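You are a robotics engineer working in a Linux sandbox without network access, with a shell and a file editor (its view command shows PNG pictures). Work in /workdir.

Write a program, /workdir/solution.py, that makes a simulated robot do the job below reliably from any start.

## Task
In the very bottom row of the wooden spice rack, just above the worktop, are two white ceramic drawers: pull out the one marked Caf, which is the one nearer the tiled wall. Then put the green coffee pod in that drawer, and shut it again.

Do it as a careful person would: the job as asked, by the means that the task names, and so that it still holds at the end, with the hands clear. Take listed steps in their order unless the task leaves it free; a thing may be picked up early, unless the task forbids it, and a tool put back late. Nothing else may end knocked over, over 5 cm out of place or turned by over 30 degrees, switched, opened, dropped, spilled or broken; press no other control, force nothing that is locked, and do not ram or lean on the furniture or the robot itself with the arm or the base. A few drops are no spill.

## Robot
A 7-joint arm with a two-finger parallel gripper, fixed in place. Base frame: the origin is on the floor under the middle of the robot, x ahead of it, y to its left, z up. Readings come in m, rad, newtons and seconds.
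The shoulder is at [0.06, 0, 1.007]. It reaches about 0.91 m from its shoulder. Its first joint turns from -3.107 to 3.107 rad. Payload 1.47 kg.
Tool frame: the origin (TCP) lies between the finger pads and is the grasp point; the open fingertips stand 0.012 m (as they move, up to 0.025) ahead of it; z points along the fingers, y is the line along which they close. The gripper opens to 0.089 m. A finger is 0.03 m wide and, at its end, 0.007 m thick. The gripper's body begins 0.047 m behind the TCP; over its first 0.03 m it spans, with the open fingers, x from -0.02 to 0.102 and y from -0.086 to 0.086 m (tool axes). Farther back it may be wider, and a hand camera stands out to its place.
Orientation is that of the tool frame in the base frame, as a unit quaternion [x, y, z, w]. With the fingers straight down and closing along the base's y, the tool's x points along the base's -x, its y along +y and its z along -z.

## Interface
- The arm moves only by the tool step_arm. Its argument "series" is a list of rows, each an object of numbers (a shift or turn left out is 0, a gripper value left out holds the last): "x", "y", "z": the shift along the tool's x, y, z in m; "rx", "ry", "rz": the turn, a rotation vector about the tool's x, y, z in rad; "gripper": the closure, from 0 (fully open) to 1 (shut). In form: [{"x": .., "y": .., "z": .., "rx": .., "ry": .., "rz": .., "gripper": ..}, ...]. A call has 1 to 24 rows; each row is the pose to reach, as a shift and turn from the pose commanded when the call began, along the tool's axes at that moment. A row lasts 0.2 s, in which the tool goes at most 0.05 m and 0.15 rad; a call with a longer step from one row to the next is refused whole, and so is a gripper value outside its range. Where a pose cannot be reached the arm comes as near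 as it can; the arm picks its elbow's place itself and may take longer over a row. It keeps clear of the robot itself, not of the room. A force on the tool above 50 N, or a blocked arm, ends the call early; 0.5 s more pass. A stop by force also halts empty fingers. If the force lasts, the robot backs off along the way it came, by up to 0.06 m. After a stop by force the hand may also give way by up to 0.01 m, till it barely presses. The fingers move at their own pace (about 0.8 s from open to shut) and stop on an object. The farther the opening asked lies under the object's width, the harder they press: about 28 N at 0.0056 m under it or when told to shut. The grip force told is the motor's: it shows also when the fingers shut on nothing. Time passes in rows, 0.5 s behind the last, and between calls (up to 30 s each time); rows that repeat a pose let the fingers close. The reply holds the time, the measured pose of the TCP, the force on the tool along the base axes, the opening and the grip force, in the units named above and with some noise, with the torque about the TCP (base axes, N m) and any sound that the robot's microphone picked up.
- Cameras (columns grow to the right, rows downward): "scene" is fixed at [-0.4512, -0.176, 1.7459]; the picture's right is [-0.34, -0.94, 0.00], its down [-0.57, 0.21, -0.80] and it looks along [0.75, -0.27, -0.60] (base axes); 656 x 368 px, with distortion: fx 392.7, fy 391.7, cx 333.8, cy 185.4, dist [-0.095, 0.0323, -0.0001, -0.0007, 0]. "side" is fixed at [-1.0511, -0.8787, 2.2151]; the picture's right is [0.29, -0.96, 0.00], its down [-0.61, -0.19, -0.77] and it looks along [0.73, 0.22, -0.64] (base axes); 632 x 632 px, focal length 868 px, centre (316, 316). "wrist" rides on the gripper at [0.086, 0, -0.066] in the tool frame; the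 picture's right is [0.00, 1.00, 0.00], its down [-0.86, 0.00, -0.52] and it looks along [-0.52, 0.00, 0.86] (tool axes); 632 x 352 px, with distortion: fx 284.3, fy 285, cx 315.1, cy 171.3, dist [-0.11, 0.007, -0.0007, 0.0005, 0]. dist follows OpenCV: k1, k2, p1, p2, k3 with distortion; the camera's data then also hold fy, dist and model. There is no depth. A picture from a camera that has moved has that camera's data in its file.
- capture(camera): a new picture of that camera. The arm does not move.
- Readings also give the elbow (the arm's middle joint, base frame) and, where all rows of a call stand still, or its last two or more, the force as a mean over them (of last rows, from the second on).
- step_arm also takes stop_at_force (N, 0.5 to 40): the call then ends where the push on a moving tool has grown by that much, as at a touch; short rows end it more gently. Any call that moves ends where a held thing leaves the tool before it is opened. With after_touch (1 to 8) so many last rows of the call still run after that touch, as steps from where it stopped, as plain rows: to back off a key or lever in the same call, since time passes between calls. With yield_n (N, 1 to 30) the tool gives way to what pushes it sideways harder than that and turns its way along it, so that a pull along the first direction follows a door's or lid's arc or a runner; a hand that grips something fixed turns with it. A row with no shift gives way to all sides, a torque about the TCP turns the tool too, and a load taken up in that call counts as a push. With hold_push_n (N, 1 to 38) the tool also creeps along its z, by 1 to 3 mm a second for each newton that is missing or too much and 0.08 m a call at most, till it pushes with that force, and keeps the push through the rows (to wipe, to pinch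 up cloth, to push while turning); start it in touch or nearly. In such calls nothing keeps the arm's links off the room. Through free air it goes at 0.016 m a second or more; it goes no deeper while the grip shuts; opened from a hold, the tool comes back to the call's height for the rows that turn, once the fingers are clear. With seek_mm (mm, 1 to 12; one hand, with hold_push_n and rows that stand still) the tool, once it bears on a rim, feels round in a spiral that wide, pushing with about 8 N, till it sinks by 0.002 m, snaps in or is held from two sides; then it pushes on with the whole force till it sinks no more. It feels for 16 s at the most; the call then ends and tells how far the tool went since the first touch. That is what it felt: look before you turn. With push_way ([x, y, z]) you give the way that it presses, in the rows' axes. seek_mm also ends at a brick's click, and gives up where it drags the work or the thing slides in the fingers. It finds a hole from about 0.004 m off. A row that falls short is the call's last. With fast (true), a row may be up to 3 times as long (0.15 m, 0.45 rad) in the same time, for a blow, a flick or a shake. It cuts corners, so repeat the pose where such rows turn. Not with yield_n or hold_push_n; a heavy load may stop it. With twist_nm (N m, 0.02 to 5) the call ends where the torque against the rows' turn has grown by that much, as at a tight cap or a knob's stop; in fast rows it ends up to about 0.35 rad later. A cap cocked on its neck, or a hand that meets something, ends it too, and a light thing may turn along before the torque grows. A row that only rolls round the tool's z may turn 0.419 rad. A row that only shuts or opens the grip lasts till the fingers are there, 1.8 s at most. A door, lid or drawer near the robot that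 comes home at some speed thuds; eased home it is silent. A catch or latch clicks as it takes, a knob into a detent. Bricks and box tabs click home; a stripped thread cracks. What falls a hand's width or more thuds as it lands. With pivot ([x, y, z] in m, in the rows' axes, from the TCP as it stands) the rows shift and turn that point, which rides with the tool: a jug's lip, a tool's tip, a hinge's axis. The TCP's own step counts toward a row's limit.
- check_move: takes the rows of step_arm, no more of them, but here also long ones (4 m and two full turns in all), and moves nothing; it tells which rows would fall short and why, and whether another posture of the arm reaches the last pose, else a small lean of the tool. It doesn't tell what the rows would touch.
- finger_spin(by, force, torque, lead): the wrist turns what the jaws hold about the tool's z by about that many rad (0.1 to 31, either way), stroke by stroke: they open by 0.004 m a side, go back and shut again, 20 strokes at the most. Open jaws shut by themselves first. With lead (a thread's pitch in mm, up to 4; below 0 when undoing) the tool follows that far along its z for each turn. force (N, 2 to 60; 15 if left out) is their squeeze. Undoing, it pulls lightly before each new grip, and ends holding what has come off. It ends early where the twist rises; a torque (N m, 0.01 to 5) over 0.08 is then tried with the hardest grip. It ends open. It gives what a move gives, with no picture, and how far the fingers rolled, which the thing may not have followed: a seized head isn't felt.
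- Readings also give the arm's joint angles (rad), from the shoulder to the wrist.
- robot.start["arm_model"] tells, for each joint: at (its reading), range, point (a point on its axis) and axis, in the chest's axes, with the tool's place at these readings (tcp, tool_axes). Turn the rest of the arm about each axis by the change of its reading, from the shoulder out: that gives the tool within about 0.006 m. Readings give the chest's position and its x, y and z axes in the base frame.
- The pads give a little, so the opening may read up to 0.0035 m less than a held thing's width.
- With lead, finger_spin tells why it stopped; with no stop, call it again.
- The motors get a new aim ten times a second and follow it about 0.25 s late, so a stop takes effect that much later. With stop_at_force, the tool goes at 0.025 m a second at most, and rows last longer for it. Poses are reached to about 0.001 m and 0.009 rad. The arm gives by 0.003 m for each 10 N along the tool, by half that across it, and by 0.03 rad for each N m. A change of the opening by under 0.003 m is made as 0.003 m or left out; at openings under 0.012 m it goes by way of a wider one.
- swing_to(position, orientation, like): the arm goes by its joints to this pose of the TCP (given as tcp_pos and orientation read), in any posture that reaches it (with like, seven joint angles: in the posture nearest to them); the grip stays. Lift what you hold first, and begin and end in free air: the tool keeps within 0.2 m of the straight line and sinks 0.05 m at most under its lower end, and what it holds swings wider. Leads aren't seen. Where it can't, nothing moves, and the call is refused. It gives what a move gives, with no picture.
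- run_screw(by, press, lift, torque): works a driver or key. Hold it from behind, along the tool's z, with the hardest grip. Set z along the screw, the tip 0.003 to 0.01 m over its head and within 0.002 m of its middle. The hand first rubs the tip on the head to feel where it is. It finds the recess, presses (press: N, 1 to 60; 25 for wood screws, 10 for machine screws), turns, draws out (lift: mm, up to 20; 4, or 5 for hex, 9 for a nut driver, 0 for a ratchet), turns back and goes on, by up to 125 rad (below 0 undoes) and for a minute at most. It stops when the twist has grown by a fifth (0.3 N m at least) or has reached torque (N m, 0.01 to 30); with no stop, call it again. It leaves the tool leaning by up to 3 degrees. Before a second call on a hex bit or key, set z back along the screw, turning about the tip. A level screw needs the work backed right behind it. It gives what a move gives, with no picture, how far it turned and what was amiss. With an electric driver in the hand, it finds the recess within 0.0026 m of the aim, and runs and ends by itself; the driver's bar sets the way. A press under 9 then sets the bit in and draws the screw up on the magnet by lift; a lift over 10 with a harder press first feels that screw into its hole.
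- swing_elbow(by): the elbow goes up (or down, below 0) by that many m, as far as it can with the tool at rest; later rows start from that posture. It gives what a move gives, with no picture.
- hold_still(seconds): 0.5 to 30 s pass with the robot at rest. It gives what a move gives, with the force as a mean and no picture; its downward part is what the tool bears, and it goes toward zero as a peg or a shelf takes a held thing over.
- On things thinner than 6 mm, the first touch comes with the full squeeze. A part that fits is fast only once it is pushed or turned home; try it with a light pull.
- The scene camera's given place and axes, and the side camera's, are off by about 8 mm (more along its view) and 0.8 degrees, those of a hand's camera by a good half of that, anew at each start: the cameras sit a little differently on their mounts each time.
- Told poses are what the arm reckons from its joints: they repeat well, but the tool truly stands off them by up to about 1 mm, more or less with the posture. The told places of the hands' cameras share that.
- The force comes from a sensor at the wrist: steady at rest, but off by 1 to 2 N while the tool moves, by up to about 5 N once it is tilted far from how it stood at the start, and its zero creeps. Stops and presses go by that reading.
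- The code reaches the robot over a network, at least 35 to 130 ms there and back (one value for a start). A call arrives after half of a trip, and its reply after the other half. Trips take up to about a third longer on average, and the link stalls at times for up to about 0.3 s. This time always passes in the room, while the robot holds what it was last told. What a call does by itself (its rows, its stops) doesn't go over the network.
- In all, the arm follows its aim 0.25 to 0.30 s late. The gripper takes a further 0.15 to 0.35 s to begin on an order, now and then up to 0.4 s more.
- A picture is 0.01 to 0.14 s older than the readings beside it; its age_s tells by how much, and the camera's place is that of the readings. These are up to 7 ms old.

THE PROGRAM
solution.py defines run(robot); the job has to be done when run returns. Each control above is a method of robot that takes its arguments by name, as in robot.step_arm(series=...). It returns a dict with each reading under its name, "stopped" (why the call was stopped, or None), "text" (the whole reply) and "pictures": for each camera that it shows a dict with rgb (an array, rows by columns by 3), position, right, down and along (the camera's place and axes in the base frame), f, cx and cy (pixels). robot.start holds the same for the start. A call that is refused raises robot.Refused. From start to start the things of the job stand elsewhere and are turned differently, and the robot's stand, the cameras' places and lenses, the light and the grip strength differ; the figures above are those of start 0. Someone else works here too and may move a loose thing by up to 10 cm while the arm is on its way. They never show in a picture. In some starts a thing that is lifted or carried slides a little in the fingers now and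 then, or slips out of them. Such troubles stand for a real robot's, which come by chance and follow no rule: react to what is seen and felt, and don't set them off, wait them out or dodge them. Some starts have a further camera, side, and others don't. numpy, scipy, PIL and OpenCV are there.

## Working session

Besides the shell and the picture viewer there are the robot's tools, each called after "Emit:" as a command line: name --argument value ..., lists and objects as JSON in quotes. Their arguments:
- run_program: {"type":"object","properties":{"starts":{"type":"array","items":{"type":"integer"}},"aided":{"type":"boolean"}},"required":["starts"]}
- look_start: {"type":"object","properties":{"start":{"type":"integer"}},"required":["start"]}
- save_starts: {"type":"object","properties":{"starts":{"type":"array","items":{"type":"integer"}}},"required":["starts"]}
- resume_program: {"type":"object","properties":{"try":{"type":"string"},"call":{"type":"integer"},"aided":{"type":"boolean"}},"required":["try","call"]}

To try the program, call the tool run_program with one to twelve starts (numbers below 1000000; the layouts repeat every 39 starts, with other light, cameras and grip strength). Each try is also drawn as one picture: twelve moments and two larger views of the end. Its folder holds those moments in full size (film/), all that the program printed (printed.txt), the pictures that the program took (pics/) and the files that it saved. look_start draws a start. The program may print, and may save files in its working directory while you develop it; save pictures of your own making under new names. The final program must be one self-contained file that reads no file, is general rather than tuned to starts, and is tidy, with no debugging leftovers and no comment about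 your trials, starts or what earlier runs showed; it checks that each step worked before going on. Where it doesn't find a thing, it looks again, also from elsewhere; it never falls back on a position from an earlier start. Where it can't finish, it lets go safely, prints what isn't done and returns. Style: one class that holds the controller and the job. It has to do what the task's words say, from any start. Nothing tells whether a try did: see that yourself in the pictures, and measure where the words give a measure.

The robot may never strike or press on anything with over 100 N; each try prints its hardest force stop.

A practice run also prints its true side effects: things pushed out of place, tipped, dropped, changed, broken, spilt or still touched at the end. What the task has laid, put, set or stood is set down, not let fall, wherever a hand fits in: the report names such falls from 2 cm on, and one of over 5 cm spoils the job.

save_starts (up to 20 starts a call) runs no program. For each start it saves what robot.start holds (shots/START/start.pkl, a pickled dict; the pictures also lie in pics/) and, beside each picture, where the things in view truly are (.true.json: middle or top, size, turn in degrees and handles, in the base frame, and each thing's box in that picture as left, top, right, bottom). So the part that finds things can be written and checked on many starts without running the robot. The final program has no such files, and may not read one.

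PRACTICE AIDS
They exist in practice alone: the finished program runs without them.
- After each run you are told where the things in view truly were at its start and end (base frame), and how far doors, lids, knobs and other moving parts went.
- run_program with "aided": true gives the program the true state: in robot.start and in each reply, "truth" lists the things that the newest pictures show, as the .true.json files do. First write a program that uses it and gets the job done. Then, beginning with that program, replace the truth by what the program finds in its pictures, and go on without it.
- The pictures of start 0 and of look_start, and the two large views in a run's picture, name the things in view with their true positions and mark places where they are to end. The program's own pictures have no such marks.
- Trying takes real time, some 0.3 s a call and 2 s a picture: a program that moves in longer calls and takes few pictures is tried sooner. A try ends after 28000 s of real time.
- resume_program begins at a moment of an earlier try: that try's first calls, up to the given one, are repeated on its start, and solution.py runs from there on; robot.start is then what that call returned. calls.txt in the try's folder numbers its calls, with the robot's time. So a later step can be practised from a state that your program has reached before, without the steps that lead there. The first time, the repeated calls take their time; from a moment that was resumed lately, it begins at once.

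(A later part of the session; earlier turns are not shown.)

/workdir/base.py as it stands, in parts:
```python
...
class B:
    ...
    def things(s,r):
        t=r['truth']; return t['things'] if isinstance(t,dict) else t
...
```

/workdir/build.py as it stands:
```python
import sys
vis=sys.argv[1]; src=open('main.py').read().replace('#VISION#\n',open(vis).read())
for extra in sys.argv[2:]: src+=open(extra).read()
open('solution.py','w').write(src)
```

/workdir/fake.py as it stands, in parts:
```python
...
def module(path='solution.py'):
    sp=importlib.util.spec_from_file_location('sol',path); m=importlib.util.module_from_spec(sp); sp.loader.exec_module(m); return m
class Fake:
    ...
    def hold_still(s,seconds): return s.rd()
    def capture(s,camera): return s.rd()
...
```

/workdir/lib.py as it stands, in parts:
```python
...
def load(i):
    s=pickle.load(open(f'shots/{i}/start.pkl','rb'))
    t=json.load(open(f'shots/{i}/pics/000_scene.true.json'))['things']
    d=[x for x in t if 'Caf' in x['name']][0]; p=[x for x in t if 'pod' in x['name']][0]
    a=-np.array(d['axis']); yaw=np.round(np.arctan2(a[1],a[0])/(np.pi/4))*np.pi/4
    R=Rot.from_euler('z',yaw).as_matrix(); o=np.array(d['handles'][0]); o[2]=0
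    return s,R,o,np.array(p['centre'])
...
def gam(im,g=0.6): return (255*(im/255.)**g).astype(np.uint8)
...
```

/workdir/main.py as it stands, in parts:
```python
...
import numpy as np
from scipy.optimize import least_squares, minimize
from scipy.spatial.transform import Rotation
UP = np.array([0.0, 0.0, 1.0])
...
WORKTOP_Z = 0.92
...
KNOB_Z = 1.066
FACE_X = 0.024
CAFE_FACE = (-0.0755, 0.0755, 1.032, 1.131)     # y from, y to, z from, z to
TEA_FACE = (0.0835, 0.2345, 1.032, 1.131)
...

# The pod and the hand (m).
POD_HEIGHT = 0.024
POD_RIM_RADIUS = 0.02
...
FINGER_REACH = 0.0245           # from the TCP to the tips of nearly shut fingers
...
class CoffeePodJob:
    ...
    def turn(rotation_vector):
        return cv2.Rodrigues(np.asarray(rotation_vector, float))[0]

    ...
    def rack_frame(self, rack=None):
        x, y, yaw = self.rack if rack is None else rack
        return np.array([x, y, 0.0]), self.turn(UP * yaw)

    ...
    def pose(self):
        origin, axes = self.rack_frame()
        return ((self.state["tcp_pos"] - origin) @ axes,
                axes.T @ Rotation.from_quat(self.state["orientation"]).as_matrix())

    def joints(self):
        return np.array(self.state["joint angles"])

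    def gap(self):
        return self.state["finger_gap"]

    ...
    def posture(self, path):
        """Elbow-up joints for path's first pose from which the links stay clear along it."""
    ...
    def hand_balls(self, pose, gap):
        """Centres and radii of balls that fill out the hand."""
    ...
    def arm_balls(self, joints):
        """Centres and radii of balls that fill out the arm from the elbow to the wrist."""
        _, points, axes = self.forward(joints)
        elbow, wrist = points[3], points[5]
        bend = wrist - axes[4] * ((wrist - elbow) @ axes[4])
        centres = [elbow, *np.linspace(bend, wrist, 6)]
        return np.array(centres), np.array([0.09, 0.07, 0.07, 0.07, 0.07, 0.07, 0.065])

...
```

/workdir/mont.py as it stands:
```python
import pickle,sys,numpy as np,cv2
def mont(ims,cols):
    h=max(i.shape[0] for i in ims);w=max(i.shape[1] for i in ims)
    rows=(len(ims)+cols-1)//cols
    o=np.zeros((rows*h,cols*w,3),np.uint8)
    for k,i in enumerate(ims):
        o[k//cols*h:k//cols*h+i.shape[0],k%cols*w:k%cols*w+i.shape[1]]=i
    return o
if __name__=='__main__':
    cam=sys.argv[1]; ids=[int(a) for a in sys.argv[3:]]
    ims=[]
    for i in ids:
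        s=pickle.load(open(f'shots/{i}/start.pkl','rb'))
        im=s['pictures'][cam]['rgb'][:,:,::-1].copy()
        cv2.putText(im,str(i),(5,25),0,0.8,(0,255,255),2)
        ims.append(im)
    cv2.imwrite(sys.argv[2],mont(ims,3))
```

```bash
cd /workdir; cat > vis_real.py <<'EOF'
    # ---------------------------------------------------------------- pictures

    def prepare(self, picture, camera):
        """The picture with its colour measures, which are NaN where the fingers hide things."""
        colours = cv2.GaussianBlur(picture["rgb"].astype(np.float32), (0, 0), 0.8)
        red, green, blue = np.log(colours + 6.0).transpose(2, 0, 1)
        picture = dict(picture, on_wrist=camera == "wrist", blue=colours[..., 2].copy(),
                       pale=np.clip(blue - red, -1.2, 0.0), green=green - np.maximum(red, blue))
        if picture["on_wrist"]:
            position, rotation = self.pose()
            half = self.gap() / 2 - 0.005
            tips = np.array([(x, y, FINGER_REACH) for y in (-half, half) for x in (0.02, -0.02)])
            tips = self.project(picture, position + tips @ rotation.T).astype(int)
            for name in ("blue", "pale", "green"):
                picture[name][tips[0, 1]:, :tips[1, 0]] = np.nan
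                picture[name][tips[2, 1]:, tips[3, 0]:] = np.nan
        return picture

    def look(self, camera="wrist"):
        self.state = self.robot.hold_still(seconds=0.5)
        return self.prepare(self.robot.capture(camera=camera)["pictures"][camera], camera)

    def project_base(self, picture, points, mount=None):
        """Columns and rows at which points of the base frame show; -1 for those behind."""
        axes = np.array([picture["right"], picture["down"], picture["along"]])
        local = (points - picture["position"]) @ axes.T
        if picture["on_wrist"]:
            mount = self.mount if mount is None else mount
            local = (local - mount[:3]) @ self.turn(mount[3:])
        depth = np.maximum(local[..., 2], 1e-3)
        x, y = local[..., 0] / depth, local[..., 1] / depth
        k1, k2, p1, p2, k3 = picture.get("dist", (0.0,) * 5)
        r2 = x * x + y * y
        scale = 1 + r2 * (k1 + r2 * (k2 + r2 * k3)) + 2 * (p1 * y + p2 * x)
        column = picture["f"] * (x * scale + p2 * r2) + picture["cx"]
        row = picture.get("fy", picture["f"]) * (y * scale + p1 * r2) + picture["cy"]
        return np.where((r2 < 2.5)[..., None], np.stack([column, row], axis=-1), -1.0)

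    def project(self, picture, points, rack=None, mount=None):
        origin, axes = self.rack_frame(rack)
        return self.project_base(picture, origin + points @ axes.T, mount)

    @staticmethod
    def sample(image, pixels):
        """The image's values at these columns and rows; NaN outside it."""
        return map_coordinates(image, (pixels[..., 1], pixels[..., 0]), order=1, cval=np.nan)

    # ---------------------------------------------------------- seeing the rack

    def match_rack(self, picture, places, yaws):
        """The best likeness to the rack's pattern of white and wood, and its x, y and yaw."""
        points, signs, weights = [], [], []
        for sign, first, second in RACK_PATTERN:
            counts = np.ceil(np.abs(np.subtract(second, first)) / 0.065).astype(int) + 1
            grid = np.meshgrid(*map(np.linspace, first, second, counts))
            points += list(np.reshape(grid, (3, -1)).T)
            signs += [np.sign(sign)] * counts.prod()
            weights += [abs(sign) / counts.prod()] * counts.prod()
        points, signs, weights = np.array(points), np.array(signs), np.array(weights)
        origins = np.column_stack([places, np.zeros(len(places))])
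        knobs = self.project_base(picture, origins + KNOB_Z * UP)
        origins = origins[np.isfinite(self.sample(picture["pale"], knobs))]
        best = 0.0, self.rack
        for yaw in yaws:
            axes = self.turn(UP * yaw)
            faced = origins[(origins - picture["position"]) @ axes[:, 0] > 0.08]
            if not len(faced):
                continue
            pixels = self.project_base(picture, faced[:, None] + points @ axes.T)
            values = self.sample(picture["pale"], pixels)
            seen = np.isfinite(values) * weights
            total = seen.sum(axis=1, keepdims=True) + 1e-9
            values, model = (v - (v * seen).sum(axis=1, keepdims=True) / total
                             for v in (np.nan_to_num(values), signs))
            scores = (seen * values * model).sum(axis=1) / np.sqrt(
                (seen * (values ** 2 + 0.003)).sum(axis=1) * (seen * model ** 2).sum(axis=1) + 1e-9)
            scores *= np.minimum(1.0, total[:, 0] / (0.6 * weights.sum()))
            if scores.max() > best[0]:
                best = scores.max(), np.r_[faced[scores.argmax(), :2], yaw]
        return best

    @staticmethod
    def lattice(centre, span, step):
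        offsets = np.arange(-span, span + step / 2, step)
        return np.stack(np.meshgrid(offsets, offsets), axis=-1).reshape(-1, 2) + centre

    def match_rack_near(self, picture, rack, span, step):
        yaws = rack[2] + np.radians(np.arange(-15, 15.1, 1.5))
        return self.match_rack(picture, self.lattice(rack[:2], span, step), yaws)

    def locate_rack(self, picture):
        places = self.lattice(self.joint_points[1, :2], 1.1, 0.02)
        rack = self.match_rack(picture, places, np.radians(np.arange(0, 360, 7.5)))[1]
        return self.match_rack_near(picture, rack, 0.04, 0.004)

EOF
python3 - <<'EOF'
s=open('/workdir/main.py').read()
s=s.replace("from scipy.optimize import least_squares, minimize","from scipy.ndimage import map_coordinates\nfrom scipy.optimize import least_squares")
s=s.replace("\n# The pod and the hand (m).",'''RACK_PATTERN = (    # patches that are white (weight above 0) or wooden (below), by two corners
    (2, (FACE_X, -0.064, 1.043), (FACE_X, 0.064, 1.12)),    # bottom drawers
    (2, (FACE_X, 0.095, 1.043), (FACE_X, 0.223, 1.12)),
    (2, (FACE_X, -0.06, 1.39), (FACE_X, 0.22, 1.46)),       # upper drawers
    (1, (FACE_X, -0.06, 1.51), (FACE_X, 0.22, 1.58)),
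    (1, (-0.15, 0.46, WORKTOP_Z), (0.1, 0.52, WORKTOP_Z)),  # floor, seen past the worktop
    (-1, (0.021, -0.08, 1.025), (0.021, 0.24, 1.025)),      # the rack's boards and sides
    (-1, (0.021, -0.08, 1.139), (0.021, 0.24, 1.139)),
    (-1, (0.021, -0.086, 1.03), (0.021, -0.086, 1.22)),
    (-1, (0.021, 0.244, 1.03), (0.021, 0.244, 1.22)),
    (-1, (0.1, -0.03, 1.25), (0.1, 0.19, 1.28)),            # its back, over the jars
    (-1, (0.135, 0.3, 1.0), (0.135, 0.33, 1.4)),            # side of the oven tower
    (-2, (-0.15, -0.05, WORKTOP_Z), (0.08, 0.25, WORKTOP_Z)),
)

# The pod and the hand (m).''')
open('/workdir/main.py','w').write(s)
EOF
python3 build.py vis_real.py; cat > t15.py <<'EOF'
from fake import *
import os
m=module()
for i in sorted(map(int,os.listdir('shots'))):
    f=Fake(i,m); j=f.j; out=[]
    for cam in ('scene','side'):
        if cam not in f.start['pictures']: out.append('none'); continue
        t=time.time(); p=j.prepare(f.start['pictures'][cam],cam); sc,r=j.locate_rack(p); e=r-f.k.rack
        e[:2]=e[:2]@f.R[:2,:2]; e[2]=(e[2]+np.pi)%(2*np.pi)-np.pi
        out.append('%.2f dx %4.0f dy %4.0f yaw %5.1f %.1fs'%(sc,e[0]*1e3,e[1]*1e3,np.degrees(e[2]),time.time()-t))
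    print(i,' | '.join(out))
EOF
python3 t15.py
```

```text
0 0.91 dx   -4 dy   14 yaw   0.0 1.4s | 0.91 dx   16 dy   18 yaw   0.0 1.6s
1 0.86 dx   18 dy    8 yaw   1.5 1.7s | 0.90 dx    6 dy   -4 yaw  -1.5 1.2s
2 0.86 dx    6 dy  -12 yaw  -1.5 1.8s | 0.88 dx  -14 dy   -4 yaw  -3.0 1.0s
3 0.92 dx   18 dy  -12 yaw  -1.5 1.5s | 0.66 dx    2 dy    4 yaw   0.0 0.4s
4 0.86 dx   -5 dy  -19 yaw  -3.0 1.7s | 0.95 dx   32 dy    6 yaw   0.0 1.5s
5 0.85 dx   -8 dy  -12 yaw   1.5 1.6s | 0.81 dx   16 dy   -4 yaw  -3.0 0.9s
6 0.91 dx    9 dy    1 yaw   0.0 1.9s | 0.92 dx  -10 dy   -2 yaw   0.0 1.6s
7 0.91 dx   25 dy  -11 yaw  -1.5 1.3s | 0.69 dx    2 dy    6 yaw   0.0 0.8s
8 0.88 dx   34 dy    4 yaw  -1.5 1.7s | 0.91 dx   42 dy   12 yaw   1.5 1.5s
9 0.92 dx    9 dy    6 yaw   1.5 1.7s | 0.81 dx    9 dy   -5 yaw   0.0 1.0s
10 0.93 dx    6 dy   -8 yaw  -1.5 1.5s | 0.75 dx   -2 dy    8 yaw   0.0 0.7s
11 0.93 dx   26 dy    4 yaw   1.5 1.5s | 0.95 dx    6 dy   16 yaw  -1.5 1.3s
12 0.94 dx   10 dy   -6 yaw  -1.5 1.6s | 0.84 dx   -2 dy  -10 yaw  -1.5 1.2s
13 0.89 dx    6 dy   -4 yaw   3.0 1.4s | 0.71 dx   26 dy  -12 yaw   4.5 1.3s
14 0.88 dx   20 dy   12 yaw  -1.5 1.7s | 0.92 dx  -32 dy    8 yaw  -4.5 1.3s
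15 0.93 dx   -2 dy   18 yaw   0.0 0.9s | 0.72 dx    6 dy   -2 yaw   0.0 0.5s
16 0.91 dx   18 dy  -12 yaw   0.0 1.0s | 0.92 dx   -6 dy   16 yaw   0.0 1.2s
17 0.92 dx   23 dy   -8 yaw  -1.5 1.8s | 0.87 dx   -3 dy    0 yaw  -3.0 1.2s
18 0.93 dx   -5 dy   -8 yaw  -1.5 1.2s | 0.91 dx   29 dy   -2 yaw   0.0 1.4s
19 0.91 dx   10 dy  -12 yaw   0.0 1.3s | 0.92 dx   10 dy    4 yaw  -1.5 1.2s
20 0.92 dx    2 dy    1 yaw   0.0 1.8s | 0.92 dx    5 dy   -8 yaw   0.0 1.5s
21 0.94 dx   22 dy   -8 yaw  -1.5 1.1s | 0.95 dx    2 dy    4 yaw   0.0 1.3s
22 0.93 dx   14 dy    0 yaw  -1.5 1.3s | 0.59 dx -590 dy  200 yaw 169.5 0.8s
23 0.93 dx  -18 dy   16 yaw   0.0 1.4s | 0.94 dx   34 dy   -0 yaw   0.0 1.3s
24 0.91 dx   -9 dy    3 yaw   0.0 1.7s | 0.90 dx   33 dy   -5 yaw   0.0 1.5s
25 0.86 dx   13 dy  -18 yaw   1.5 1.6s | 0.88 dx    4 dy    1 yaw   0.0 1.3s
26 0.90 dx   49 dy    1 yaw   0.0 2.2s | 0.93 dx    9 dy    6 yaw   1.5 1.8s
27 0.92 dx  -33 dy   -8 yaw   0.0 1.4s | 0.92 dx    6 dy   -2 yaw   0.0 1.4s
28 0.86 dx  -34 dy   20 yaw   1.5 1.9s | 0.69 dx  -10 dy   12 yaw  -1.5 1.4s
29 0.79 dx   26 dy  -32 yaw   1.5 1.1s | 0.72 dx  -26 dy    4 yaw  -1.5 1.1s
39 0.93 dx    0 dy   14 yaw   1.5 1.8s | 0.95 dx   -4 dy   10 yaw   1.5 1.0s
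40 0.90 dx    2 dy   -0 yaw  -1.5 1.5s | 0.92 dx  -22 dy    4 yaw  -1.5 1.3s
41 0.94 dx   18 dy   -4 yaw  -1.5 1.7s | 0.93 dx   10 dy   12 yaw  -1.5 1.3s
43 0.86 dx    1 dy   15 yaw  -1.5 1.9s | 0.92 dx   20 dy    1 yaw  -3.0 1.1s
44 0.90 dx   40 dy   -4 yaw   0.0 1.7s | 0.94 dx    0 dy   -4 yaw   1.5 1.4s
45 0.94 dx   18 dy    3 yaw  -1.5 1.4s | 0.90 dx  -36 dy   23 yaw  -4.5 1.4s
46 0.86 dx   11 dy   -8 yaw  -1.5 1.5s | 0.88 dx   -3 dy    6 yaw  -3.0 0.9s
47 0.91 dx   18 dy    8 yaw   0.0 1.2s | 0.90 dx   -6 dy   -8 yaw   0.0 1.2s
51 0.88 dx   50 dy   18 yaw   1.5 1.9s | 0.83 dx   -2 dy  -10 yaw  -1.5 1.3s
53 0.94 dx    8 dy    8 yaw   0.0 1.8s | 0.90 dx    8 dy    4 yaw   0.0 1.4s
56 0.91 dx   37 dy   -0 yaw   1.5 1.4s | 0.92 dx    3 dy   -6 yaw  -1.5 1.4s
59 0.69 dx   -6 dy   15 yaw   1.5 1.6s | 0.94 dx   11 dy   -2 yaw  -1.5 1.5s
63 0.92 dx   13 dy    9 yaw  -1.5 1.5s | 0.86 dx  -12 dy    1 yaw  -1.5 1.3s
64 0.88 dx   -5 dy   -8 yaw   1.5 1.2s | 0.79 dx    6 dy    4 yaw  -3.0 1.3s
65 0.86 dx   12 dy   -2 yaw  -1.5 2.0s | 0.92 dx   -2 dy   12 yaw   1.5 1.3s
78 0.94 dx   -4 dy    2 yaw   0.0 1.3s | 0.96 dx   -4 dy    2 yaw  -1.5 1.0s
79 0.89 dx   14 dy    8 yaw  -1.5 1.6s | 0.92 dx   22 dy    8 yaw   1.5 1.4s
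83 0.94 dx  -16 dy   -0 yaw   1.5 1.6s | 0.67 dx   24 dy  -20 yaw  -1.5 1.2s
102 0.92 dx   -6 dy   18 yaw   0.0 1.3s | 0.91 dx    5 dy   -5 yaw  -1.5 1.3s
103 0.93 dx  -11 dy  -19 yaw  -3.0 1.0s | 0.94 dx   37 dy   12 yaw   0.0 1.2s
```

```bash
cd /workdir; cat > t16.py <<'EOF'
from fake import *
from mont import mont
m=module(); res=[]
for i in sorted(map(int,os.listdir('shots')))[::2]:
    f=Fake(i,m); j=f.j
    for cam in ('scene','side'):
        p=j.prepare(f.start['pictures'][cam],cam)
        pl=j.lattice(j.joint_points[1,:2],1.1,.02); pl=pl[np.linalg.norm(pl-f.o[:2],axis=1)>.12]
        sc,r=j.match_rack(p,pl,np.radians(np.arange(0,360,7.5)))
        res.append((round(sc,2),i,cam,((r[:2]-f.o[:2])@f.R[:2,:2]).round(2).tolist(),round(np.degrees(r[2]-f.k.rack[2])%360)))
for r in sorted(res)[::-1][:12]: print(r)
ims=[gam(load(i)[0]['pictures'][c]['rgb'],.7)[:500,:632,::-1] for i,c in ((59,'scene'),(29,'scene'),(22,'side'),(3,'side'))]
cv2.imwrite('viz/m.png',mont(ims,2))
EOF
python3 t16.py
```

```text
(np.float64(0.74), 24, 'side', [0.1, -0.08], 22)
(np.float64(0.72), 18, 'side', [0.1, -0.06], 22)
(np.float64(0.71), 63, 'scene', [0.23, -0.04], 352)
(np.float64(0.7), 44, 'side', [0.11, -0.08], 30)
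(np.float64(0.69), 44, 'scene', [0.13, 0.02], 0)
(np.float64(0.69), 28, 'scene', [-0.28, 1.12], 105)
(np.float64(0.69), 26, 'scene', [0.1, -0.06], 15)
(np.float64(0.68), 51, 'scene', [0.12, -0.05], 23)
(np.float64(0.66), 2, 'side', [0.6, -0.16], 0)
(np.float64(0.65), 26, 'side', [0.13, -0.04], 37)
(np.float64(0.64), 41, 'scene', [0.74, -0.1], 0)
(np.float64(0.64), 14, 'side', [-0.11, 0.06], 330)
```

View /workdir/viz/m.png

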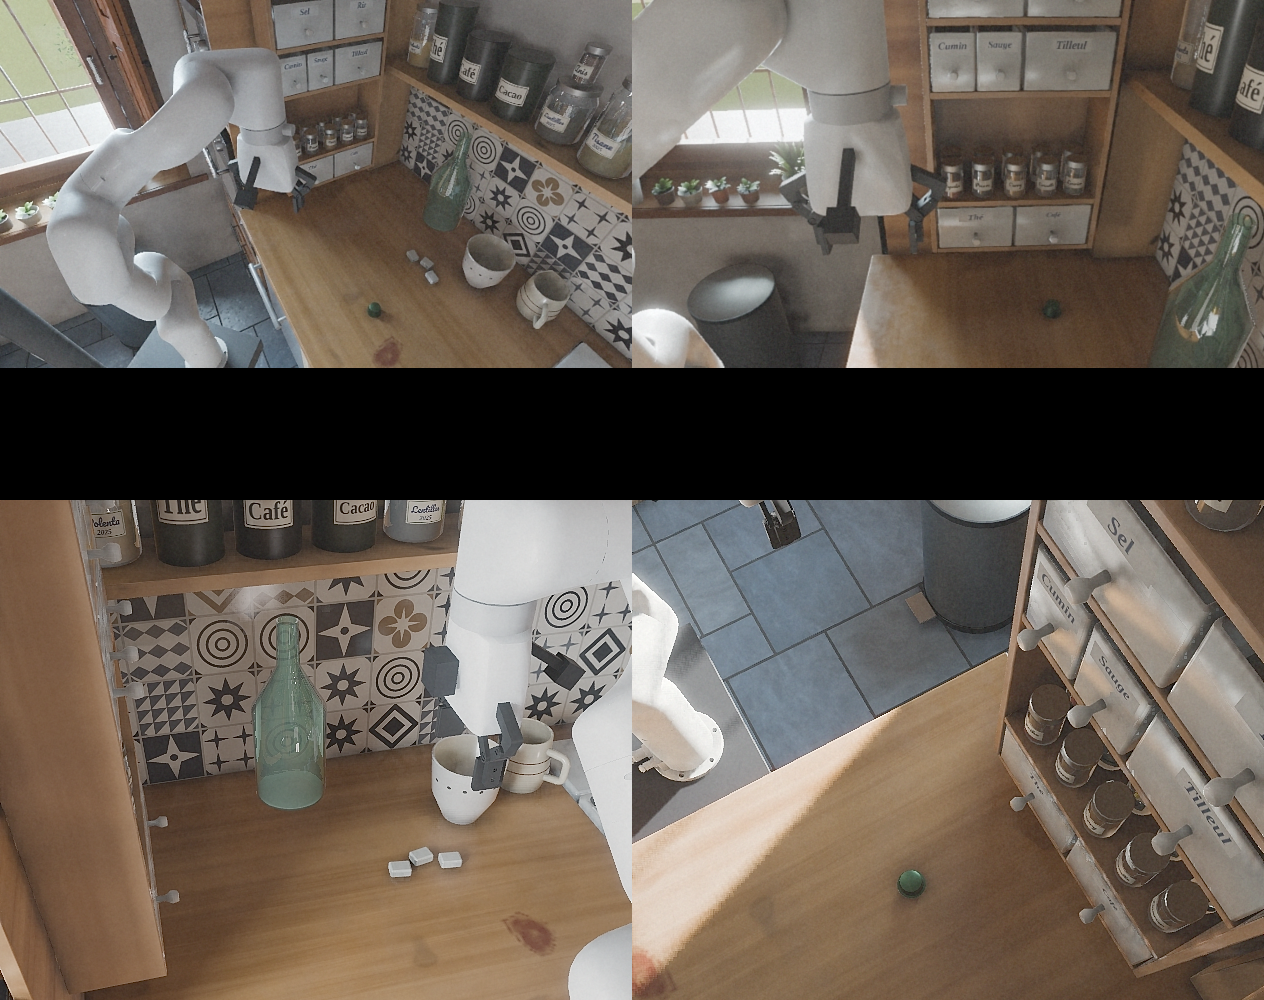

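```bash
cd /workdir; python3 - <<'EOF'
s=open('vis_real.py').read()
def between(a,b,new):
    global s
    i=s.index(a); j=s.index(b,i); s=s[:i]+new+s[j:]
between("    def prepare(","    def look(",'''    def hidden(self, picture):
        """Where the robot's own fingers or arm fill the picture."""
        mask = np.zeros(picture["rgb"].shape[:2], np.uint8)
        if picture["on_wrist"]:
            position, rotation = self.pose()
            half = self.gap() / 2 - 0.005
            tips = np.array([(x, y, FINGER_REACH) for y in (-half, half) for x in (0.02, -0.02)])
            tips = self.project(picture, position + tips @ rotation.T).astype(int)
            mask[tips[0, 1]:, :tips[1, 0]] = mask[tips[2, 1]:, tips[3, 0]:] = 1
            return mask > 0
        origin, axes = self.rack_frame()
        for centres, radii in (self.hand_balls(self.pose(), self.gap()),
                               self.arm_balls(self.joints())):
            depths = (origin + centres @ axes.T - picture["position"]) @ picture["along"]
            for pixel, radius, depth in zip(self.project(picture, centres), radii, depths):
                if depth > radius and tuple(pixel) != (-1, -1):
                    size = int(picture["f"] * (radius + 0.01) / depth)
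                    cv2.circle(mask, tuple(pixel.astype(int).tolist()), size, 1, -1)
        return mask > 0

    def prepare(self, picture, camera):
        """The picture with its colour measures, which are NaN where the robot hides things."""
        picture = dict(picture, on_wrist=camera == "wrist")
        colours = cv2.GaussianBlur(picture["rgb"].astype(np.float32), (0, 0), 0.8)
        colours[self.hidden(picture)] = np.nan
        red, green, blue = np.log(colours + 6.0).transpose(2, 0, 1)
        return dict(picture, blue=colours[..., 2], pale=np.clip(blue - red, -1.2, 0.0),
                    green=green - np.maximum(red, blue))

''')
open('vis_real.py','w').write(s)
EOF
python3 build.py vis_real.py; cat > t16.py <<'EOF'
from fake import *
from multiprocessing import Pool
m=module()
def one(a):
    i,var=a; f=Fake(i,m); j=f.j; res=[]
    for cam in ('scene','side'):
        p=j.prepare(f.start['pictures'][cam],cam)
        if var:
            lb=np.log(p['blue']+6); med=np.nanmedian(lb); p['pale']=p['pale']+var*np.clip(lb-med,-.7,.4)
        pl=j.lattice(j.joint_points[1,:2],1.1,.02); pl=pl[np.linalg.norm(pl-f.o[:2],axis=1)>.17]
        sc,r=j.match_rack(p,pl,np.radians(np.arange(0,360,7.5))); sc,r=j.match_rack_near(p,r,.02,.005)
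        pl=j.lattice(f.o[:2]+.007,.06,.02); c,_=j.match_rack(p,pl,f.k.rack[2]+np.radians([-3.7,3.7]))
        st,r2=j.match_rack_near(p,f.k.rack,.06,.005); e=np.linalg.norm(r2[:2]-f.o[:2])
        res.append((i,cam,round(st,2),round(c,2),round(sc,2),round(e,3)))
    return res
if __name__=='__main__':
  ids=sorted(map(int,os.listdir('shots')))
  with Pool(2) as P:
    for var in (0,.4,.8):
        R=sum(P.map(one,[(i,var) for i in ids]),[])
        for cam in ('scene','side'):
            r=[x for x in R if x[1]==cam]; A=np.array([x[2:] for x in r])
            print(var,cam,'true',np.sort(A[:,0])[:6],'false',np.sort(A[:,2])[-5:],'coarse-false',np.sort(A[:,1]-A[:,2])[:4],'err',np.sort(A[:,3])[-3:])
EOF
OMP_NUM_THREADS=1 python3 t16.py
```

```text
0 scene true [0.85 0.86 0.86 0.86 0.86 0.86] false [0.69 0.69 0.69 0.7  0.72] coarse-false [0.11 0.16 0.17 0.17] err [0.04  0.049 0.052]
0 side true [0.41 0.66 0.72 0.73 0.88 0.89] false [0.67 0.69 0.7  0.71 0.73] coarse-false [-0.24 -0.04 -0.01  0.04] err [0.035 0.038 0.041]
0.4 scene true [0.84 0.86 0.86 0.86 0.86 0.88] false [0.7  0.71 0.71 0.72 0.74] coarse-false [0.08 0.09 0.11 0.12] err [0.04  0.049 0.052]
0.4 side true [0.52 0.67 0.7  0.72 0.92 0.92] false [0.7  0.71 0.72 0.72 0.73] coarse-false [-0.11 -0.05 -0.03  0.  ] err [0.04  0.043 0.071]
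0.8 scene true [0.82 0.83 0.84 0.84 0.85 0.85] false [0.7  0.7  0.7  0.71 0.77] coarse-false [0.02 0.04 0.08 0.09] err [0.039 0.049 0.052]
0.8 side true [0.56 0.66 0.68 0.71 0.89 0.89] false [0.69 0.7  0.72 0.74 0.77] coarse-false [-0.07 -0.06 -0.05 -0.03] err [0.04  0.05  0.071]
```

```bash
cd /workdir; cat >> vis_real.py <<'EOF'
    @staticmethod
    def outline(face, travel=0.0):
        """Points on a drawer face's edges, with the directions along the edges and outward."""
        low_y, high_y, low_z, high_z = face
        corners = np.array([(FACE_X - travel, y, z) for y, z in (
            (low_y, low_z), (high_y, low_z), (high_y, high_z), (low_y, high_z), (low_y, low_z))])
        points = np.vstack([np.linspace(a, b, 16)[2:-2] for a, b in zip(corners, corners[1:])])
        along = np.repeat(np.sign(np.diff(corners, axis=0)), 12, axis=0)
        return points, along, np.cross(along, (1.0, 0.0, 0.0))

    def edge_profiles(self, picture, outline, offsets):
        """How sharply white ends at these offsets (px) outward from each outline point."""
        points, along, outward = outline
        pixels = self.project(picture, points)
        tangents = self.project(picture, points + 0.001 * along) - pixels
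        normals = tangents[:, ::-1] * (1, -1)
        normals *= np.sum(normals * (self.project(picture, points + 0.001 * outward) - pixels),
                          axis=1, keepdims=True)
        normals /= np.linalg.norm(normals, axis=1, keepdims=True) + 1e-12
        inner, outer = (self.sample(picture["blue"], pixels[:, None] + normals[:, None]
                                    * (offsets + side)[:, None]) for side in (-1.0, 1.0))
        white = self.sample(picture["blue"], pixels + normals * (offsets.min() - 3))
        return (inner - outer) / (white[:, None] + 10), pixels, normals

    def fit_rack(self, pictures):
        """Fit the rack's place and the wrist camera's mount to the bottom drawers' outlines.

        Gives the share of the visible outline that lies on an edge in the last picture.
        """
        outline = [np.vstack(pair) for pair in zip(self.outline(CAFE_FACE), self.outline(TEA_FACE))]

        def misfits(values, edges):
            return np.concatenate([
                np.sum((self.project(picture, points, values[:3], values[3:]) - found) * normals, 1)
                for picture, points, found, normals in edges])

        def costs(values, edges):
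            misfit = misfits(values, edges)
            return np.r_[0.4 * misfit / (1 + misfit ** 2) ** 0.25, values[3:] / MOUNT_ERROR]

        for reach in (12, 6, 3, 3):
            offsets, edges = np.arange(-reach, reach + 0.1, 0.25), []
            for picture in pictures:
                steps, pixels, normals = self.edge_profiles(picture, outline, offsets)
                seen = np.isfinite(steps).all(axis=1)
                clear = seen & (steps.max(axis=1) > 0.08)
                found = pixels + normals * offsets[steps.argmax(axis=1), None]
                edges.append((picture, outline[0][clear], found[clear], normals[clear]))
            fit = least_squares(costs, np.r_[self.rack, self.mount], args=(edges,), x_scale=0.01)
            self.move_frame(fit.x[:3])
            self.mount = fit.x[3:]
        return np.sum(np.abs(misfits(fit.x, edges[-1:])) < 1.5) / max(seen.sum(), 30)

    def move_frame(self, rack):
        """Take a new estimate of the rack's place, keeping the commanded pose where it is."""
        if self.aim is not None:
            (old_origin, old_axes), (origin, axes) = self.rack_frame(), self.rack_frame(rack)
            self.aim = ((old_origin + old_axes @ self.aim[0] - origin) @ axes,
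                        axes.T @ old_axes @ self.aim[1])
        self.rack = np.array(rack)

EOF
sed -i 's/^ARM_LENGTH = 0.644 .*/&\nMOUNT_ERROR = np.repeat([0.004, 0.007], 3)      # the wrist camera'"'"'s likely shift (m) and turn (rad)/' main.py
python3 build.py vis_real.py; cat > looks.py <<'EOF'
from fake import *
import re
def looks(d):
    return [pickle.load(open(f,'rb')) for f in sorted(glob.glob(d+'/look_*.pkl'))]
def job(m,d):
    i=int(re.search(r'start(\d+)',d).group(1))%39
    f=Fake(i,m); return f.k,f
def setstate(j,L,true):
    o,A=j.rack_frame(true); p,R=L['pose']; o,A=j.rack_frame(L['rack'])
    j.state=dict(tcp_pos=o+A@p,orientation=Rot.from_matrix(A@R).as_quat(),finger_gap=L['gap'])
def err(j,true):
    e=j.rack-true; A=j.rack_frame(true)[1]; e[:2]=e[:2]@A[:2,:2]
    return 'dx %5.1f dy %5.1f yaw %5.2f'%(e[0]*1e3,e[1]*1e3,np.degrees(e[2]))
DIRS=sorted(glob.glob('runs/009_start*')+glob.glob('runs/012_start*'))
EOF
cat > t17.py <<'EOF'
from looks import *
m=module(); rng=np.random.default_rng(0)
for d in DIRS:
    j,f=job(m,d); L=[l for l in looks(d) if l['tag']=='survey']; true=L[0]['rack'].copy()
    j.rack=true+rng.normal(size=3)*[.02,.02,.04]; P=[]; out=[]
    for k,l in enumerate(L):
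        setstate(j,l,true); P.append(j.prepare(l['pic'],'wrist'))
        if k==0:
            sc,j.rack=j.match_rack_near(P[0],j.rack,.08,.004); out.append('%.2f '%sc+err(j,true))
        t=time.time(); q=j.fit_rack(P); out.append('%.2f '%q+err(j,true))
    print(d[5:],' | '.join(out),(j.mount*1e3).round(1))
EOF
python3 t17.py
```

```text
009_start1 0.68 dx  10.5 dy -82.6 yaw -0.03 | 0.42 dx   4.3 dy -86.0 yaw -0.13 | 0.46 dx   2.6 dy -84.7 yaw -0.18 | 0.39 dx   0.0 dy -81.6 yaw -0.18 [ 0.5 -0.9 -4.3 -2.  -0.5 -2.6]
009_start24 0.67 dx   7.9 dy -73.1 yaw  2.33 | 0.44 dx  -1.0 dy -68.9 yaw  0.80 | 0.42 dx   4.1 dy -82.1 yaw  1.04 | 0.37 dx   1.9 dy -84.4 yaw -0.05 [-0.6  1.   3.8 -1.5 -0.4  6.3]
009_start8 0.66 dx  -1.9 dy -57.1 yaw -0.11 | 0.43 dx  11.4 dy -70.7 yaw  0.65 | 0.38 dx   0.6 dy -81.5 yaw -0.49 | 0.26 dx  -0.8 dy -83.0 yaw -0.33 [ -2.1   0.5 -10.1  -1.2  -5.4  -1.2]
012_start0 0.70 dx  22.7 dy -84.5 yaw  3.09 | 0.46 dx   6.9 dy -82.0 yaw  0.51 | 0.42 dx   0.6 dy -80.2 yaw  1.10 | 0.44 dx  -0.2 dy -78.2 yaw  0.98 [ 1.2 -3.9 -3.8  1.8  3.5 -1.1]
012_start1 0.68 dx  13.5 dy -84.4 yaw  1.64 | 0.43 dx   4.4 dy -86.1 yaw -0.32 | 0.44 dx   1.0 dy -85.7 yaw -0.25 | 0.39 dx   0.2 dy -86.0 yaw -0.30 [ 0.7 -0.9 -3.8 -1.6 -1.7 -1.4]
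012_start19 0.65 dx   5.4 dy -70.9 yaw  2.28 | 0.42 dx   4.7 dy -78.4 yaw  0.16 | 0.41 dx  -4.5 dy -78.2 yaw -1.32 | 0.43 dx   0.8 dy -77.9 yaw  0.86 [-4.   0.4 -7.5 -2.5 -2.6 -4.1]
012_start21 0.66 dx   4.2 dy -59.1 yaw -0.29 | 0.42 dx   0.5 dy -70.8 yaw -0.85 | 0.47 dx  -5.4 dy -78.3 yaw -1.51 | 0.40 dx  -4.9 dy -80.3 yaw -1.28 [-0.2 -2.5 -2.8  1.9 -3.  -1. ]
012_start29 0.69 dx  19.3 dy -89.3 yaw  5.31 | 0.44 dx   3.9 dy -83.6 yaw  0.18 | 0.43 dx   1.3 dy -84.9 yaw -0.22 | 0.38 dx  -0.9 dy -84.4 yaw -0.38 [ 2.1 -2.4 -1.2  1.  -1.8  2.5]
012_start64 0.69 dx  16.9 dy -93.5 yaw 10.30 | 0.45 dx   3.3 dy -88.5 yaw  1.12 | 0.43 dx   2.2 dy -87.3 yaw  0.01 | 0.40 dx  -0.0 dy -80.7 yaw  0.76 [ 1.6  4.4 -4.5 -0.   0.7 -0.1]
```

```bash
cd /workdir; sed -i 's/total\[:, 0\] \/ (0.6 \* weights.sum()))/total[:, 0] \/ (0.3 * weights.sum()))/' vis_real.py; python3 build.py vis_real.py; python3 t17.py; cat > t18.py <<'EOF'
from looks import *
from mont import mont
m=module(); d='runs/012_start0'; j,f=job(m,d); L=[l for l in looks(d) if l['tag']=='survey']; j.rack=L[0]['rack'].copy(); ims=[]
for l in L[:2]:
    setstate(j,l,j.rack); p=j.prepare(l['pic'],'wrist')
    im=cv2.cvtColor(np.nan_to_num((p['pale']+1.2)*200).astype(np.uint8),cv2.COLOR_GRAY2BGR)
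    for sg,a,b in m.RACK_PATTERN:
        P=np.array(np.meshgrid(*[np.linspace(u,v,4) for u,v in zip(a,b)])).reshape(3,-1).T
        for u,v in j.project(p,P): cv2.circle(im,(int(u),int(v)),2,(0,255,0) if sg>0 else (255,0,255),-1)
    ims.append(im)
cv2.imwrite('viz/m.png',mont(ims,2))
EOF
python3 t18.py
```

```text
009_start1 0.96 dx   6.5 dy -10.6 yaw  1.47 | 0.97 dx   1.8 dy  -0.6 yaw -1.36 | 0.94 dx  -1.3 dy   1.7 yaw -0.06 | 0.82 dx  -0.5 dy   1.4 yaw -0.01 [-0.9 -0.4 -2.  -2.9  8.8 -3.9]
009_start24 0.95 dx   2.3 dy -10.9 yaw  2.33 | 0.95 dx  -5.2 dy   4.9 yaw -0.67 | 0.94 dx   2.6 dy   0.5 yaw -0.31 | 0.89 dx   1.8 dy   0.9 yaw -0.02 [-1.2  1.2  8.1 -1.6 -0.7  4. ]
009_start8 0.96 dx   2.1 dy  -5.1 yaw -0.11 | 1.00 dx   8.1 dy   0.0 yaw  0.38 | 0.94 dx  -1.1 dy   2.7 yaw  0.72 | 0.80 dx  -0.6 dy   2.7 yaw  0.33 [ -2.5   1.1 -11.1  -1.7   1.   -0.1]
012_start0 0.95 dx  10.7 dy -12.5 yaw  1.59 | 0.95 dx   3.1 dy   2.0 yaw -0.90 | 0.96 dx  -2.8 dy   2.7 yaw  0.06 | 0.93 dx  -2.3 dy   2.5 yaw -0.20 [ 0.8 -3.6 -2.3  2.3  5.5  2.3]
012_start1 0.95 dx   5.5 dy -12.4 yaw  1.64 | 0.98 dx   1.8 dy  -0.6 yaw -1.33 | 0.94 dx  -1.3 dy   1.8 yaw -0.25 | 0.79 dx  -0.5 dy   1.5 yaw -0.33 [-0.9 -0.2 -2.2 -2.3  8.8 -0.6]
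012_start19 0.94 dx   1.4 dy  -6.9 yaw  3.78 | 0.95 dx   4.0 dy   4.4 yaw -0.22 | 0.90 dx  -1.6 dy   3.5 yaw  0.05 | 0.84 dx  -1.2 dy   3.4 yaw -0.10 [-4.1  0.5 -6.4 -2.1 -1.6  0.2]
012_start21 0.97 dx   4.2 dy  -7.1 yaw -1.79 | 0.92 dx  -0.9 dy   3.1 yaw -1.72 | 0.96 dx  -3.7 dy   2.4 yaw -0.50 | 0.81 dx  -2.7 dy   1.9 yaw -0.53 [-1.5 -1.4  0.5  1.6  6.  -3.6]
012_start29 0.96 dx   7.3 dy  -5.3 yaw -0.69 | 0.98 dx  -0.1 dy  -0.3 yaw -0.99 | 0.96 dx  -1.8 dy   1.0 yaw -0.32 | 0.74 dx  -1.1 dy   0.6 yaw -0.31 [ 0.6 -1.4  0.9  1.5  7.8  1. ]
012_start64 0.95 dx  -0.0 dy -14.3 yaw  5.80 | 0.93 dx  -0.9 dy  -4.1 yaw  0.18 | 0.93 dx  -1.6 dy   0.5 yaw  0.05 | 0.93 dx  -1.3 dy   0.2 yaw -0.05 [ 1.4  4.2 -3.1 -0.9  0.8  2.4]
```

View /workdir/viz/m.png

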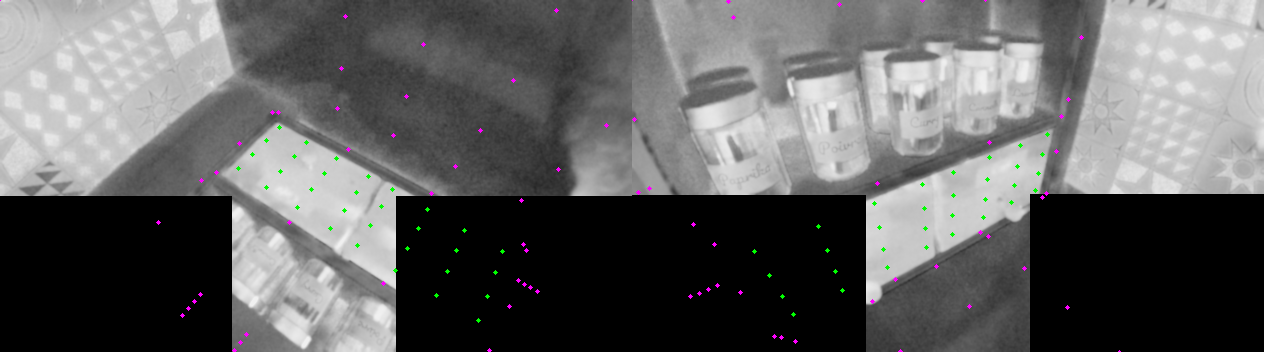

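```bash
cd /workdir; python3 - <<'EOF'
s=open('vis_real.py').read()
def between(a,b,new):
    global s
    i=s.index(a); j=s.index(b,i); s=s[:i]+new+s[j:]
between("    def hidden(","    def prepare(",'''    def hidden(self, picture):
        """Where the robot's own hand or arm fills the picture."""
        mask = np.zeros(picture["rgb"].shape[:2], np.uint8)
        origin, axes = self.rack_frame()
        for centres, radii in (self.hand_balls(self.pose(), self.gap()),
                               self.arm_balls(self.joints())):
            depths = (origin + centres @ axes.T - picture["position"]) @ picture["along"]
            for pixel, radius, depth in zip(self.project(picture, centres), radii, depths):
                if depth > radius + 0.02 and tuple(pixel) != (-1, -1):
                    size = int(picture["f"] * (radius + 0.005) / depth) + 5
                    cv2.circle(mask, tuple(pixel.astype(int).tolist()), size, 1, -1)
        return mask > 0

''')
open('vis_real.py','w').write(s)
s=open('looks.py').read()
s=s.replace("finger_gap=L['gap'])","finger_gap=L['gap'])\n    keep=j.rack; j.rack=L['rack']; q=j.posture([L['pose']]); j.rack=keep; j.state['joint angles']=q")
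open('looks.py','w').write(s)
EOF
python3 build.py vis_real.py; cat > t18.py <<'EOF'
from looks import *
from mont import mont
m=module(); ims=[]
for d,ks in (('runs/012_start0',(0,1,2,7,8,10)),):
  j,f=job(m,d); L=looks(d); j.rack=L[0]['rack'].copy()
  for k in ks:
    l=L[k]; setstate(j,l,j.rack); p=j.prepare(l['pic'],'wrist')
    im=p['rgb'][...,::-1].copy(); im[np.isnan(p['pale'])]//=2; im[np.isnan(p['pale']),0]+=100
    ims.append(im)
cv2.imwrite('viz/m.png',mont(ims,2))
EOF
python3 t18.py; python3 t17.py
```

```text
009_start1 0.95 dx   6.5 dy -10.6 yaw  1.47 | 0.97 dx   1.8 dy  -0.6 yaw -1.25 | 0.95 dx  -1.3 dy   1.7 yaw  0.01 | 0.84 dx  -0.4 dy   1.4 yaw -0.07 [-1.3 -1.1 -2.1 -4.8  9.7 -2.3]
009_start24 0.94 dx  -0.6 dy  -8.1 yaw  3.83 | 0.92 dx  -6.2 dy   4.9 yaw -0.18 | 0.95 dx   2.6 dy   0.5 yaw  0.03 | 0.91 dx   1.9 dy   0.8 yaw -0.00 [-1.1  1.4  8.  -0.4 -1.1  2.4]
009_start8 0.96 dx   2.1 dy  -5.1 yaw -0.11 | 1.00 dx   8.8 dy   0.1 yaw  0.01 | 0.91 dx  -1.1 dy   2.8 yaw  0.40 | 0.75 dx  -0.6 dy   2.7 yaw  0.27 [ -2.8   0.9 -11.4  -2.    1.5  -0.5]
012_start0 0.94 dx  18.7 dy -24.5 yaw  3.09 | 0.96 dx   2.2 dy   1.9 yaw -0.32 | 0.96 dx  -2.7 dy   2.6 yaw -0.00 | 0.93 dx  -2.2 dy   2.3 yaw -0.11 [ 0.8 -4.  -2.3  1.   5.6  2.5]
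012_start1 0.95 dx   1.5 dy  -0.4 yaw  0.14 | 0.99 dx   1.7 dy  -0.6 yaw -1.28 | 0.95 dx  -1.3 dy   1.8 yaw -0.11 | 0.78 dx  -0.3 dy   1.4 yaw -0.28 [-1.2 -0.9 -2.1 -4.1  9.6  0.1]
012_start19 0.94 dx  -2.6 dy   9.1 yaw  0.78 | 0.96 dx   4.0 dy   4.4 yaw -0.24 | 0.89 dx  -1.5 dy   3.5 yaw -0.14 | 0.84 dx  -1.2 dy   3.4 yaw -0.15 [-4.2  0.3 -6.6 -2.8 -1.3  0.3]
012_start21 0.96 dx   4.2 dy  -7.1 yaw -0.29 | 0.94 dx  -1.5 dy   3.0 yaw -1.33 | 0.95 dx  -3.6 dy   2.4 yaw -0.40 | 0.71 dx  -2.6 dy   1.7 yaw -0.26 [-1.6 -1.7  0.7  0.7  6.3 -4.5]
012_start29 0.95 dx  11.3 dy -17.3 yaw  2.31 | 0.99 dx  -0.3 dy  -0.3 yaw -0.84 | 0.95 dx  -1.8 dy   1.0 yaw -0.14 | 0.74 dx  -1.0 dy   0.5 yaw -0.22 [ 0.4 -1.8  0.9  0.2  8.1  1.4]
012_start64 0.95 dx   2.8 dy -17.1 yaw  4.30 | 0.92 dx  -0.8 dy  -4.0 yaw  0.17 | 0.95 dx  -1.7 dy   0.7 yaw -0.07 | 0.92 dx  -1.3 dy   0.3 yaw -0.01 [ 1.3  3.8 -3.3 -2.2  1.1  3.8]
```

View /workdir/viz/m.png

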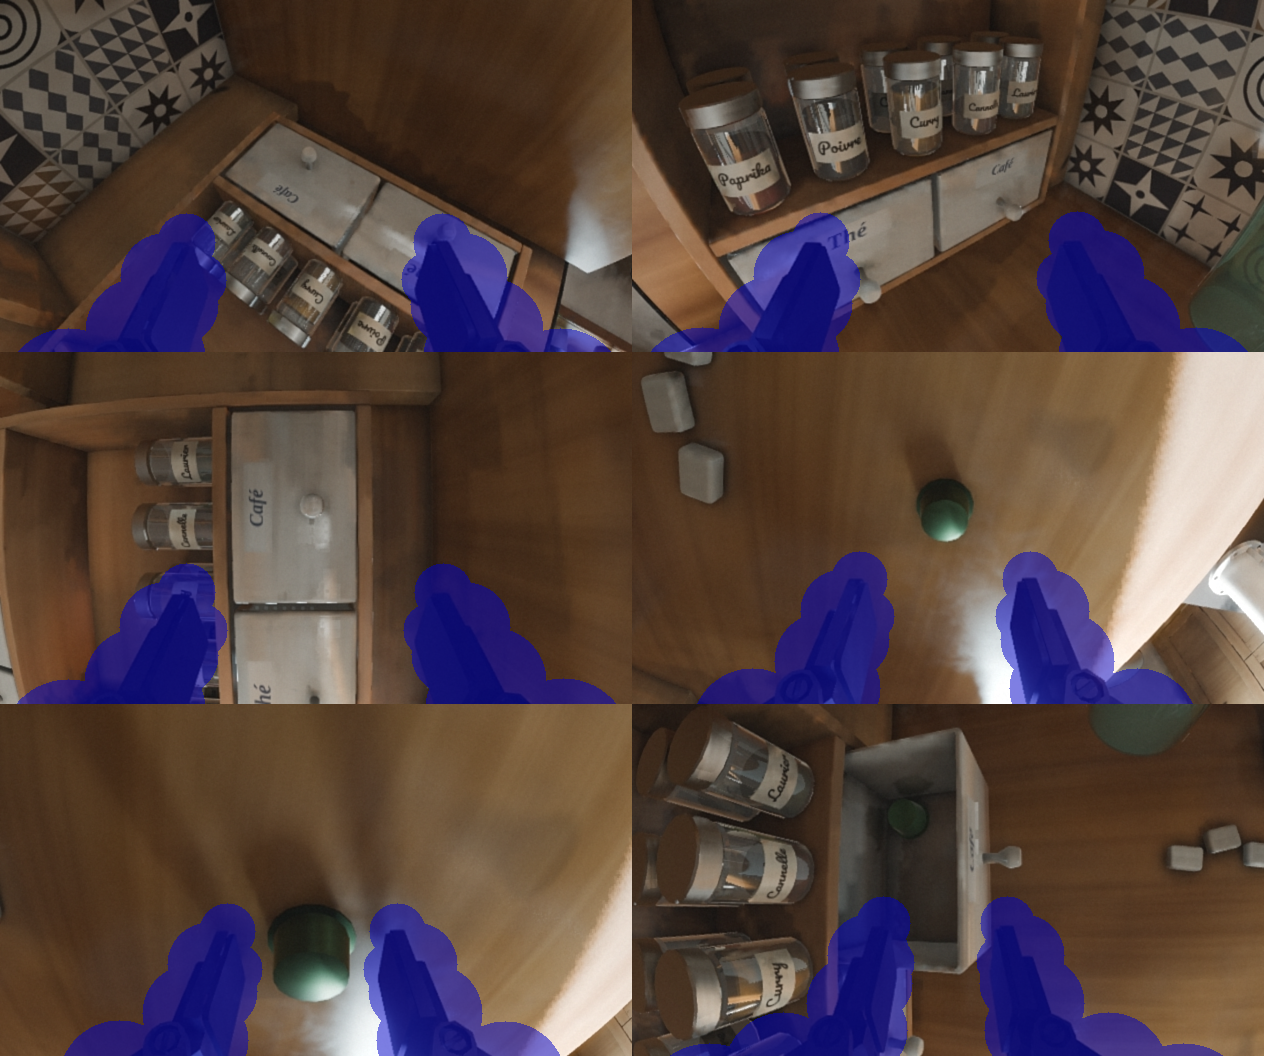

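```bash
cd /workdir; sed -i 's/^MOUNT_ERROR = .*/MOUNT_ERROR = (0.003, 0.003, 0.006, 0.006, 0.006, 0.006)    # of the wrist camera: m and rad/' main.py; python3 build.py vis_real.py; cat > t19.py <<'EOF'
from looks import *
from scipy.optimize import least_squares
m=module(); data=[]; J=[]
for d in DIRS[1:]:
    j,f=job(m,d); L=looks(d); true=L[0]['rack'].copy(); j.rack=true.copy(); P=[]
    for l in [l for l in L if l['tag']=='survey']:
        setstate(j,l,true); P.append(j.prepare(l['pic'],'wrist'))
    j.fit_rack(P)
    out=[np.vstack(p) for p in zip(j.outline(m.CAFE_FACE),j.outline(m.TEA_FACE))]; off=np.arange(-3,3.1,.25)
    for v,p in enumerate(P):
        st,px,n=j.edge_profiles(p,out,off); ok=np.isfinite(st).all(1)&(st.max(1)>.08); fd=px+n*off[st.argmax(1),None]
        data.append((len(J),v,p,out[0][ok],out[2][ok],(np.arange(96)//12)[ok],fd[ok],n[ok]))
    J.append((j,true))
def res(x,raw=False):
    r=[]
    for k,v,p,P,O,e,fd,n in data:
        j,true=J[k]; Q=P+O*x[1:9][e][:,None]+[x[0],0,0]
        r.append(np.sum((j.project(p,Q,true,x[9+6*k:15+6*k])-fd)*n,1))
    if raw: return r
    r=np.concatenate(r); return np.r_[.4*r/(1+r*r)**.25,(x[9:].reshape(-1,6)/m.MOUNT_ERROR).ravel()]
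s=least_squares(res,np.zeros(9+6*len(J)),x_scale=.01)
print('dX',s.x[0]*1e3,'edges(bottom,left,top,right) cafe',s.x[1:5]*1e3,'the',s.x[5:9]*1e3); print((s.x[9:].reshape(-1,6)*1e3).round(1))
R=res(s.x,True)
for v in range(3):
    r=np.concatenate([a for a,d in zip(R,data) if d[1]==v]); e=np.concatenate([d[5] for d in data if d[1]==v])
    print(v,[(int((e==k).sum()/len(J)),round(float(np.median(r[e==k])),1),round(float(np.std(r[e==k])),1)) if (e==k).any() else None for k in range(8)])
EOF
python3 t19.py
```

```text
dX -0.03975007202876455 edges(bottom,left,top,right) cafe [ 0.0413  1.3005 -1.503  -0.7053] the [ 0.5463  0.7248 -1.3317 -1.0399]
[[ -0.    2.9   6.8   5.8  -1.5   1. ]
 [ -1.7  -0.5 -11.2  -2.6  -1.6   3.1]
 [  2.   -5.    0.4  -0.1   1.5   3.4]
 [ -0.3   0.1  -1.4  -0.6   7.4  -1.8]
 [ -2.8  -1.   -5.4  -2.7  -5.1   2. ]
 [ -0.5  -2.3   3.5  -0.6   1.2  -4. ]
 [  1.2  -0.7   2.8   2.5   5.6  -0.9]
 [  1.7   4.1  -1.1  -2.5   0.    2.9]]
0 [(12, -0.2, 0.7), (12, -0.3, 1.3), (12, -0.3, 0.7), (12, -0.3, 0.6), (6, 0.0, 0.6), (0, -0.5, 0.8), (4, -0.1, 0.6), (12, -0.2, 1.1)]
1 [(10, -0.2, 1.1), (12, 0.2, 1.0), (12, -0.1, 1.2), (12, 0.2, 0.6), (5, 0.1, 1.0), (2, 0.2, 1.0), (8, 0.1, 1.2), (12, 0.0, 0.9)]
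2 [(12, 0.0, 0.5), (12, -0.0, 0.7), (12, 0.1, 0.5), (12, 0.0, 0.8), (6, 0.0, 1.0), None, (6, -0.2, 1.7), (12, 0.2, 1.1)]
```

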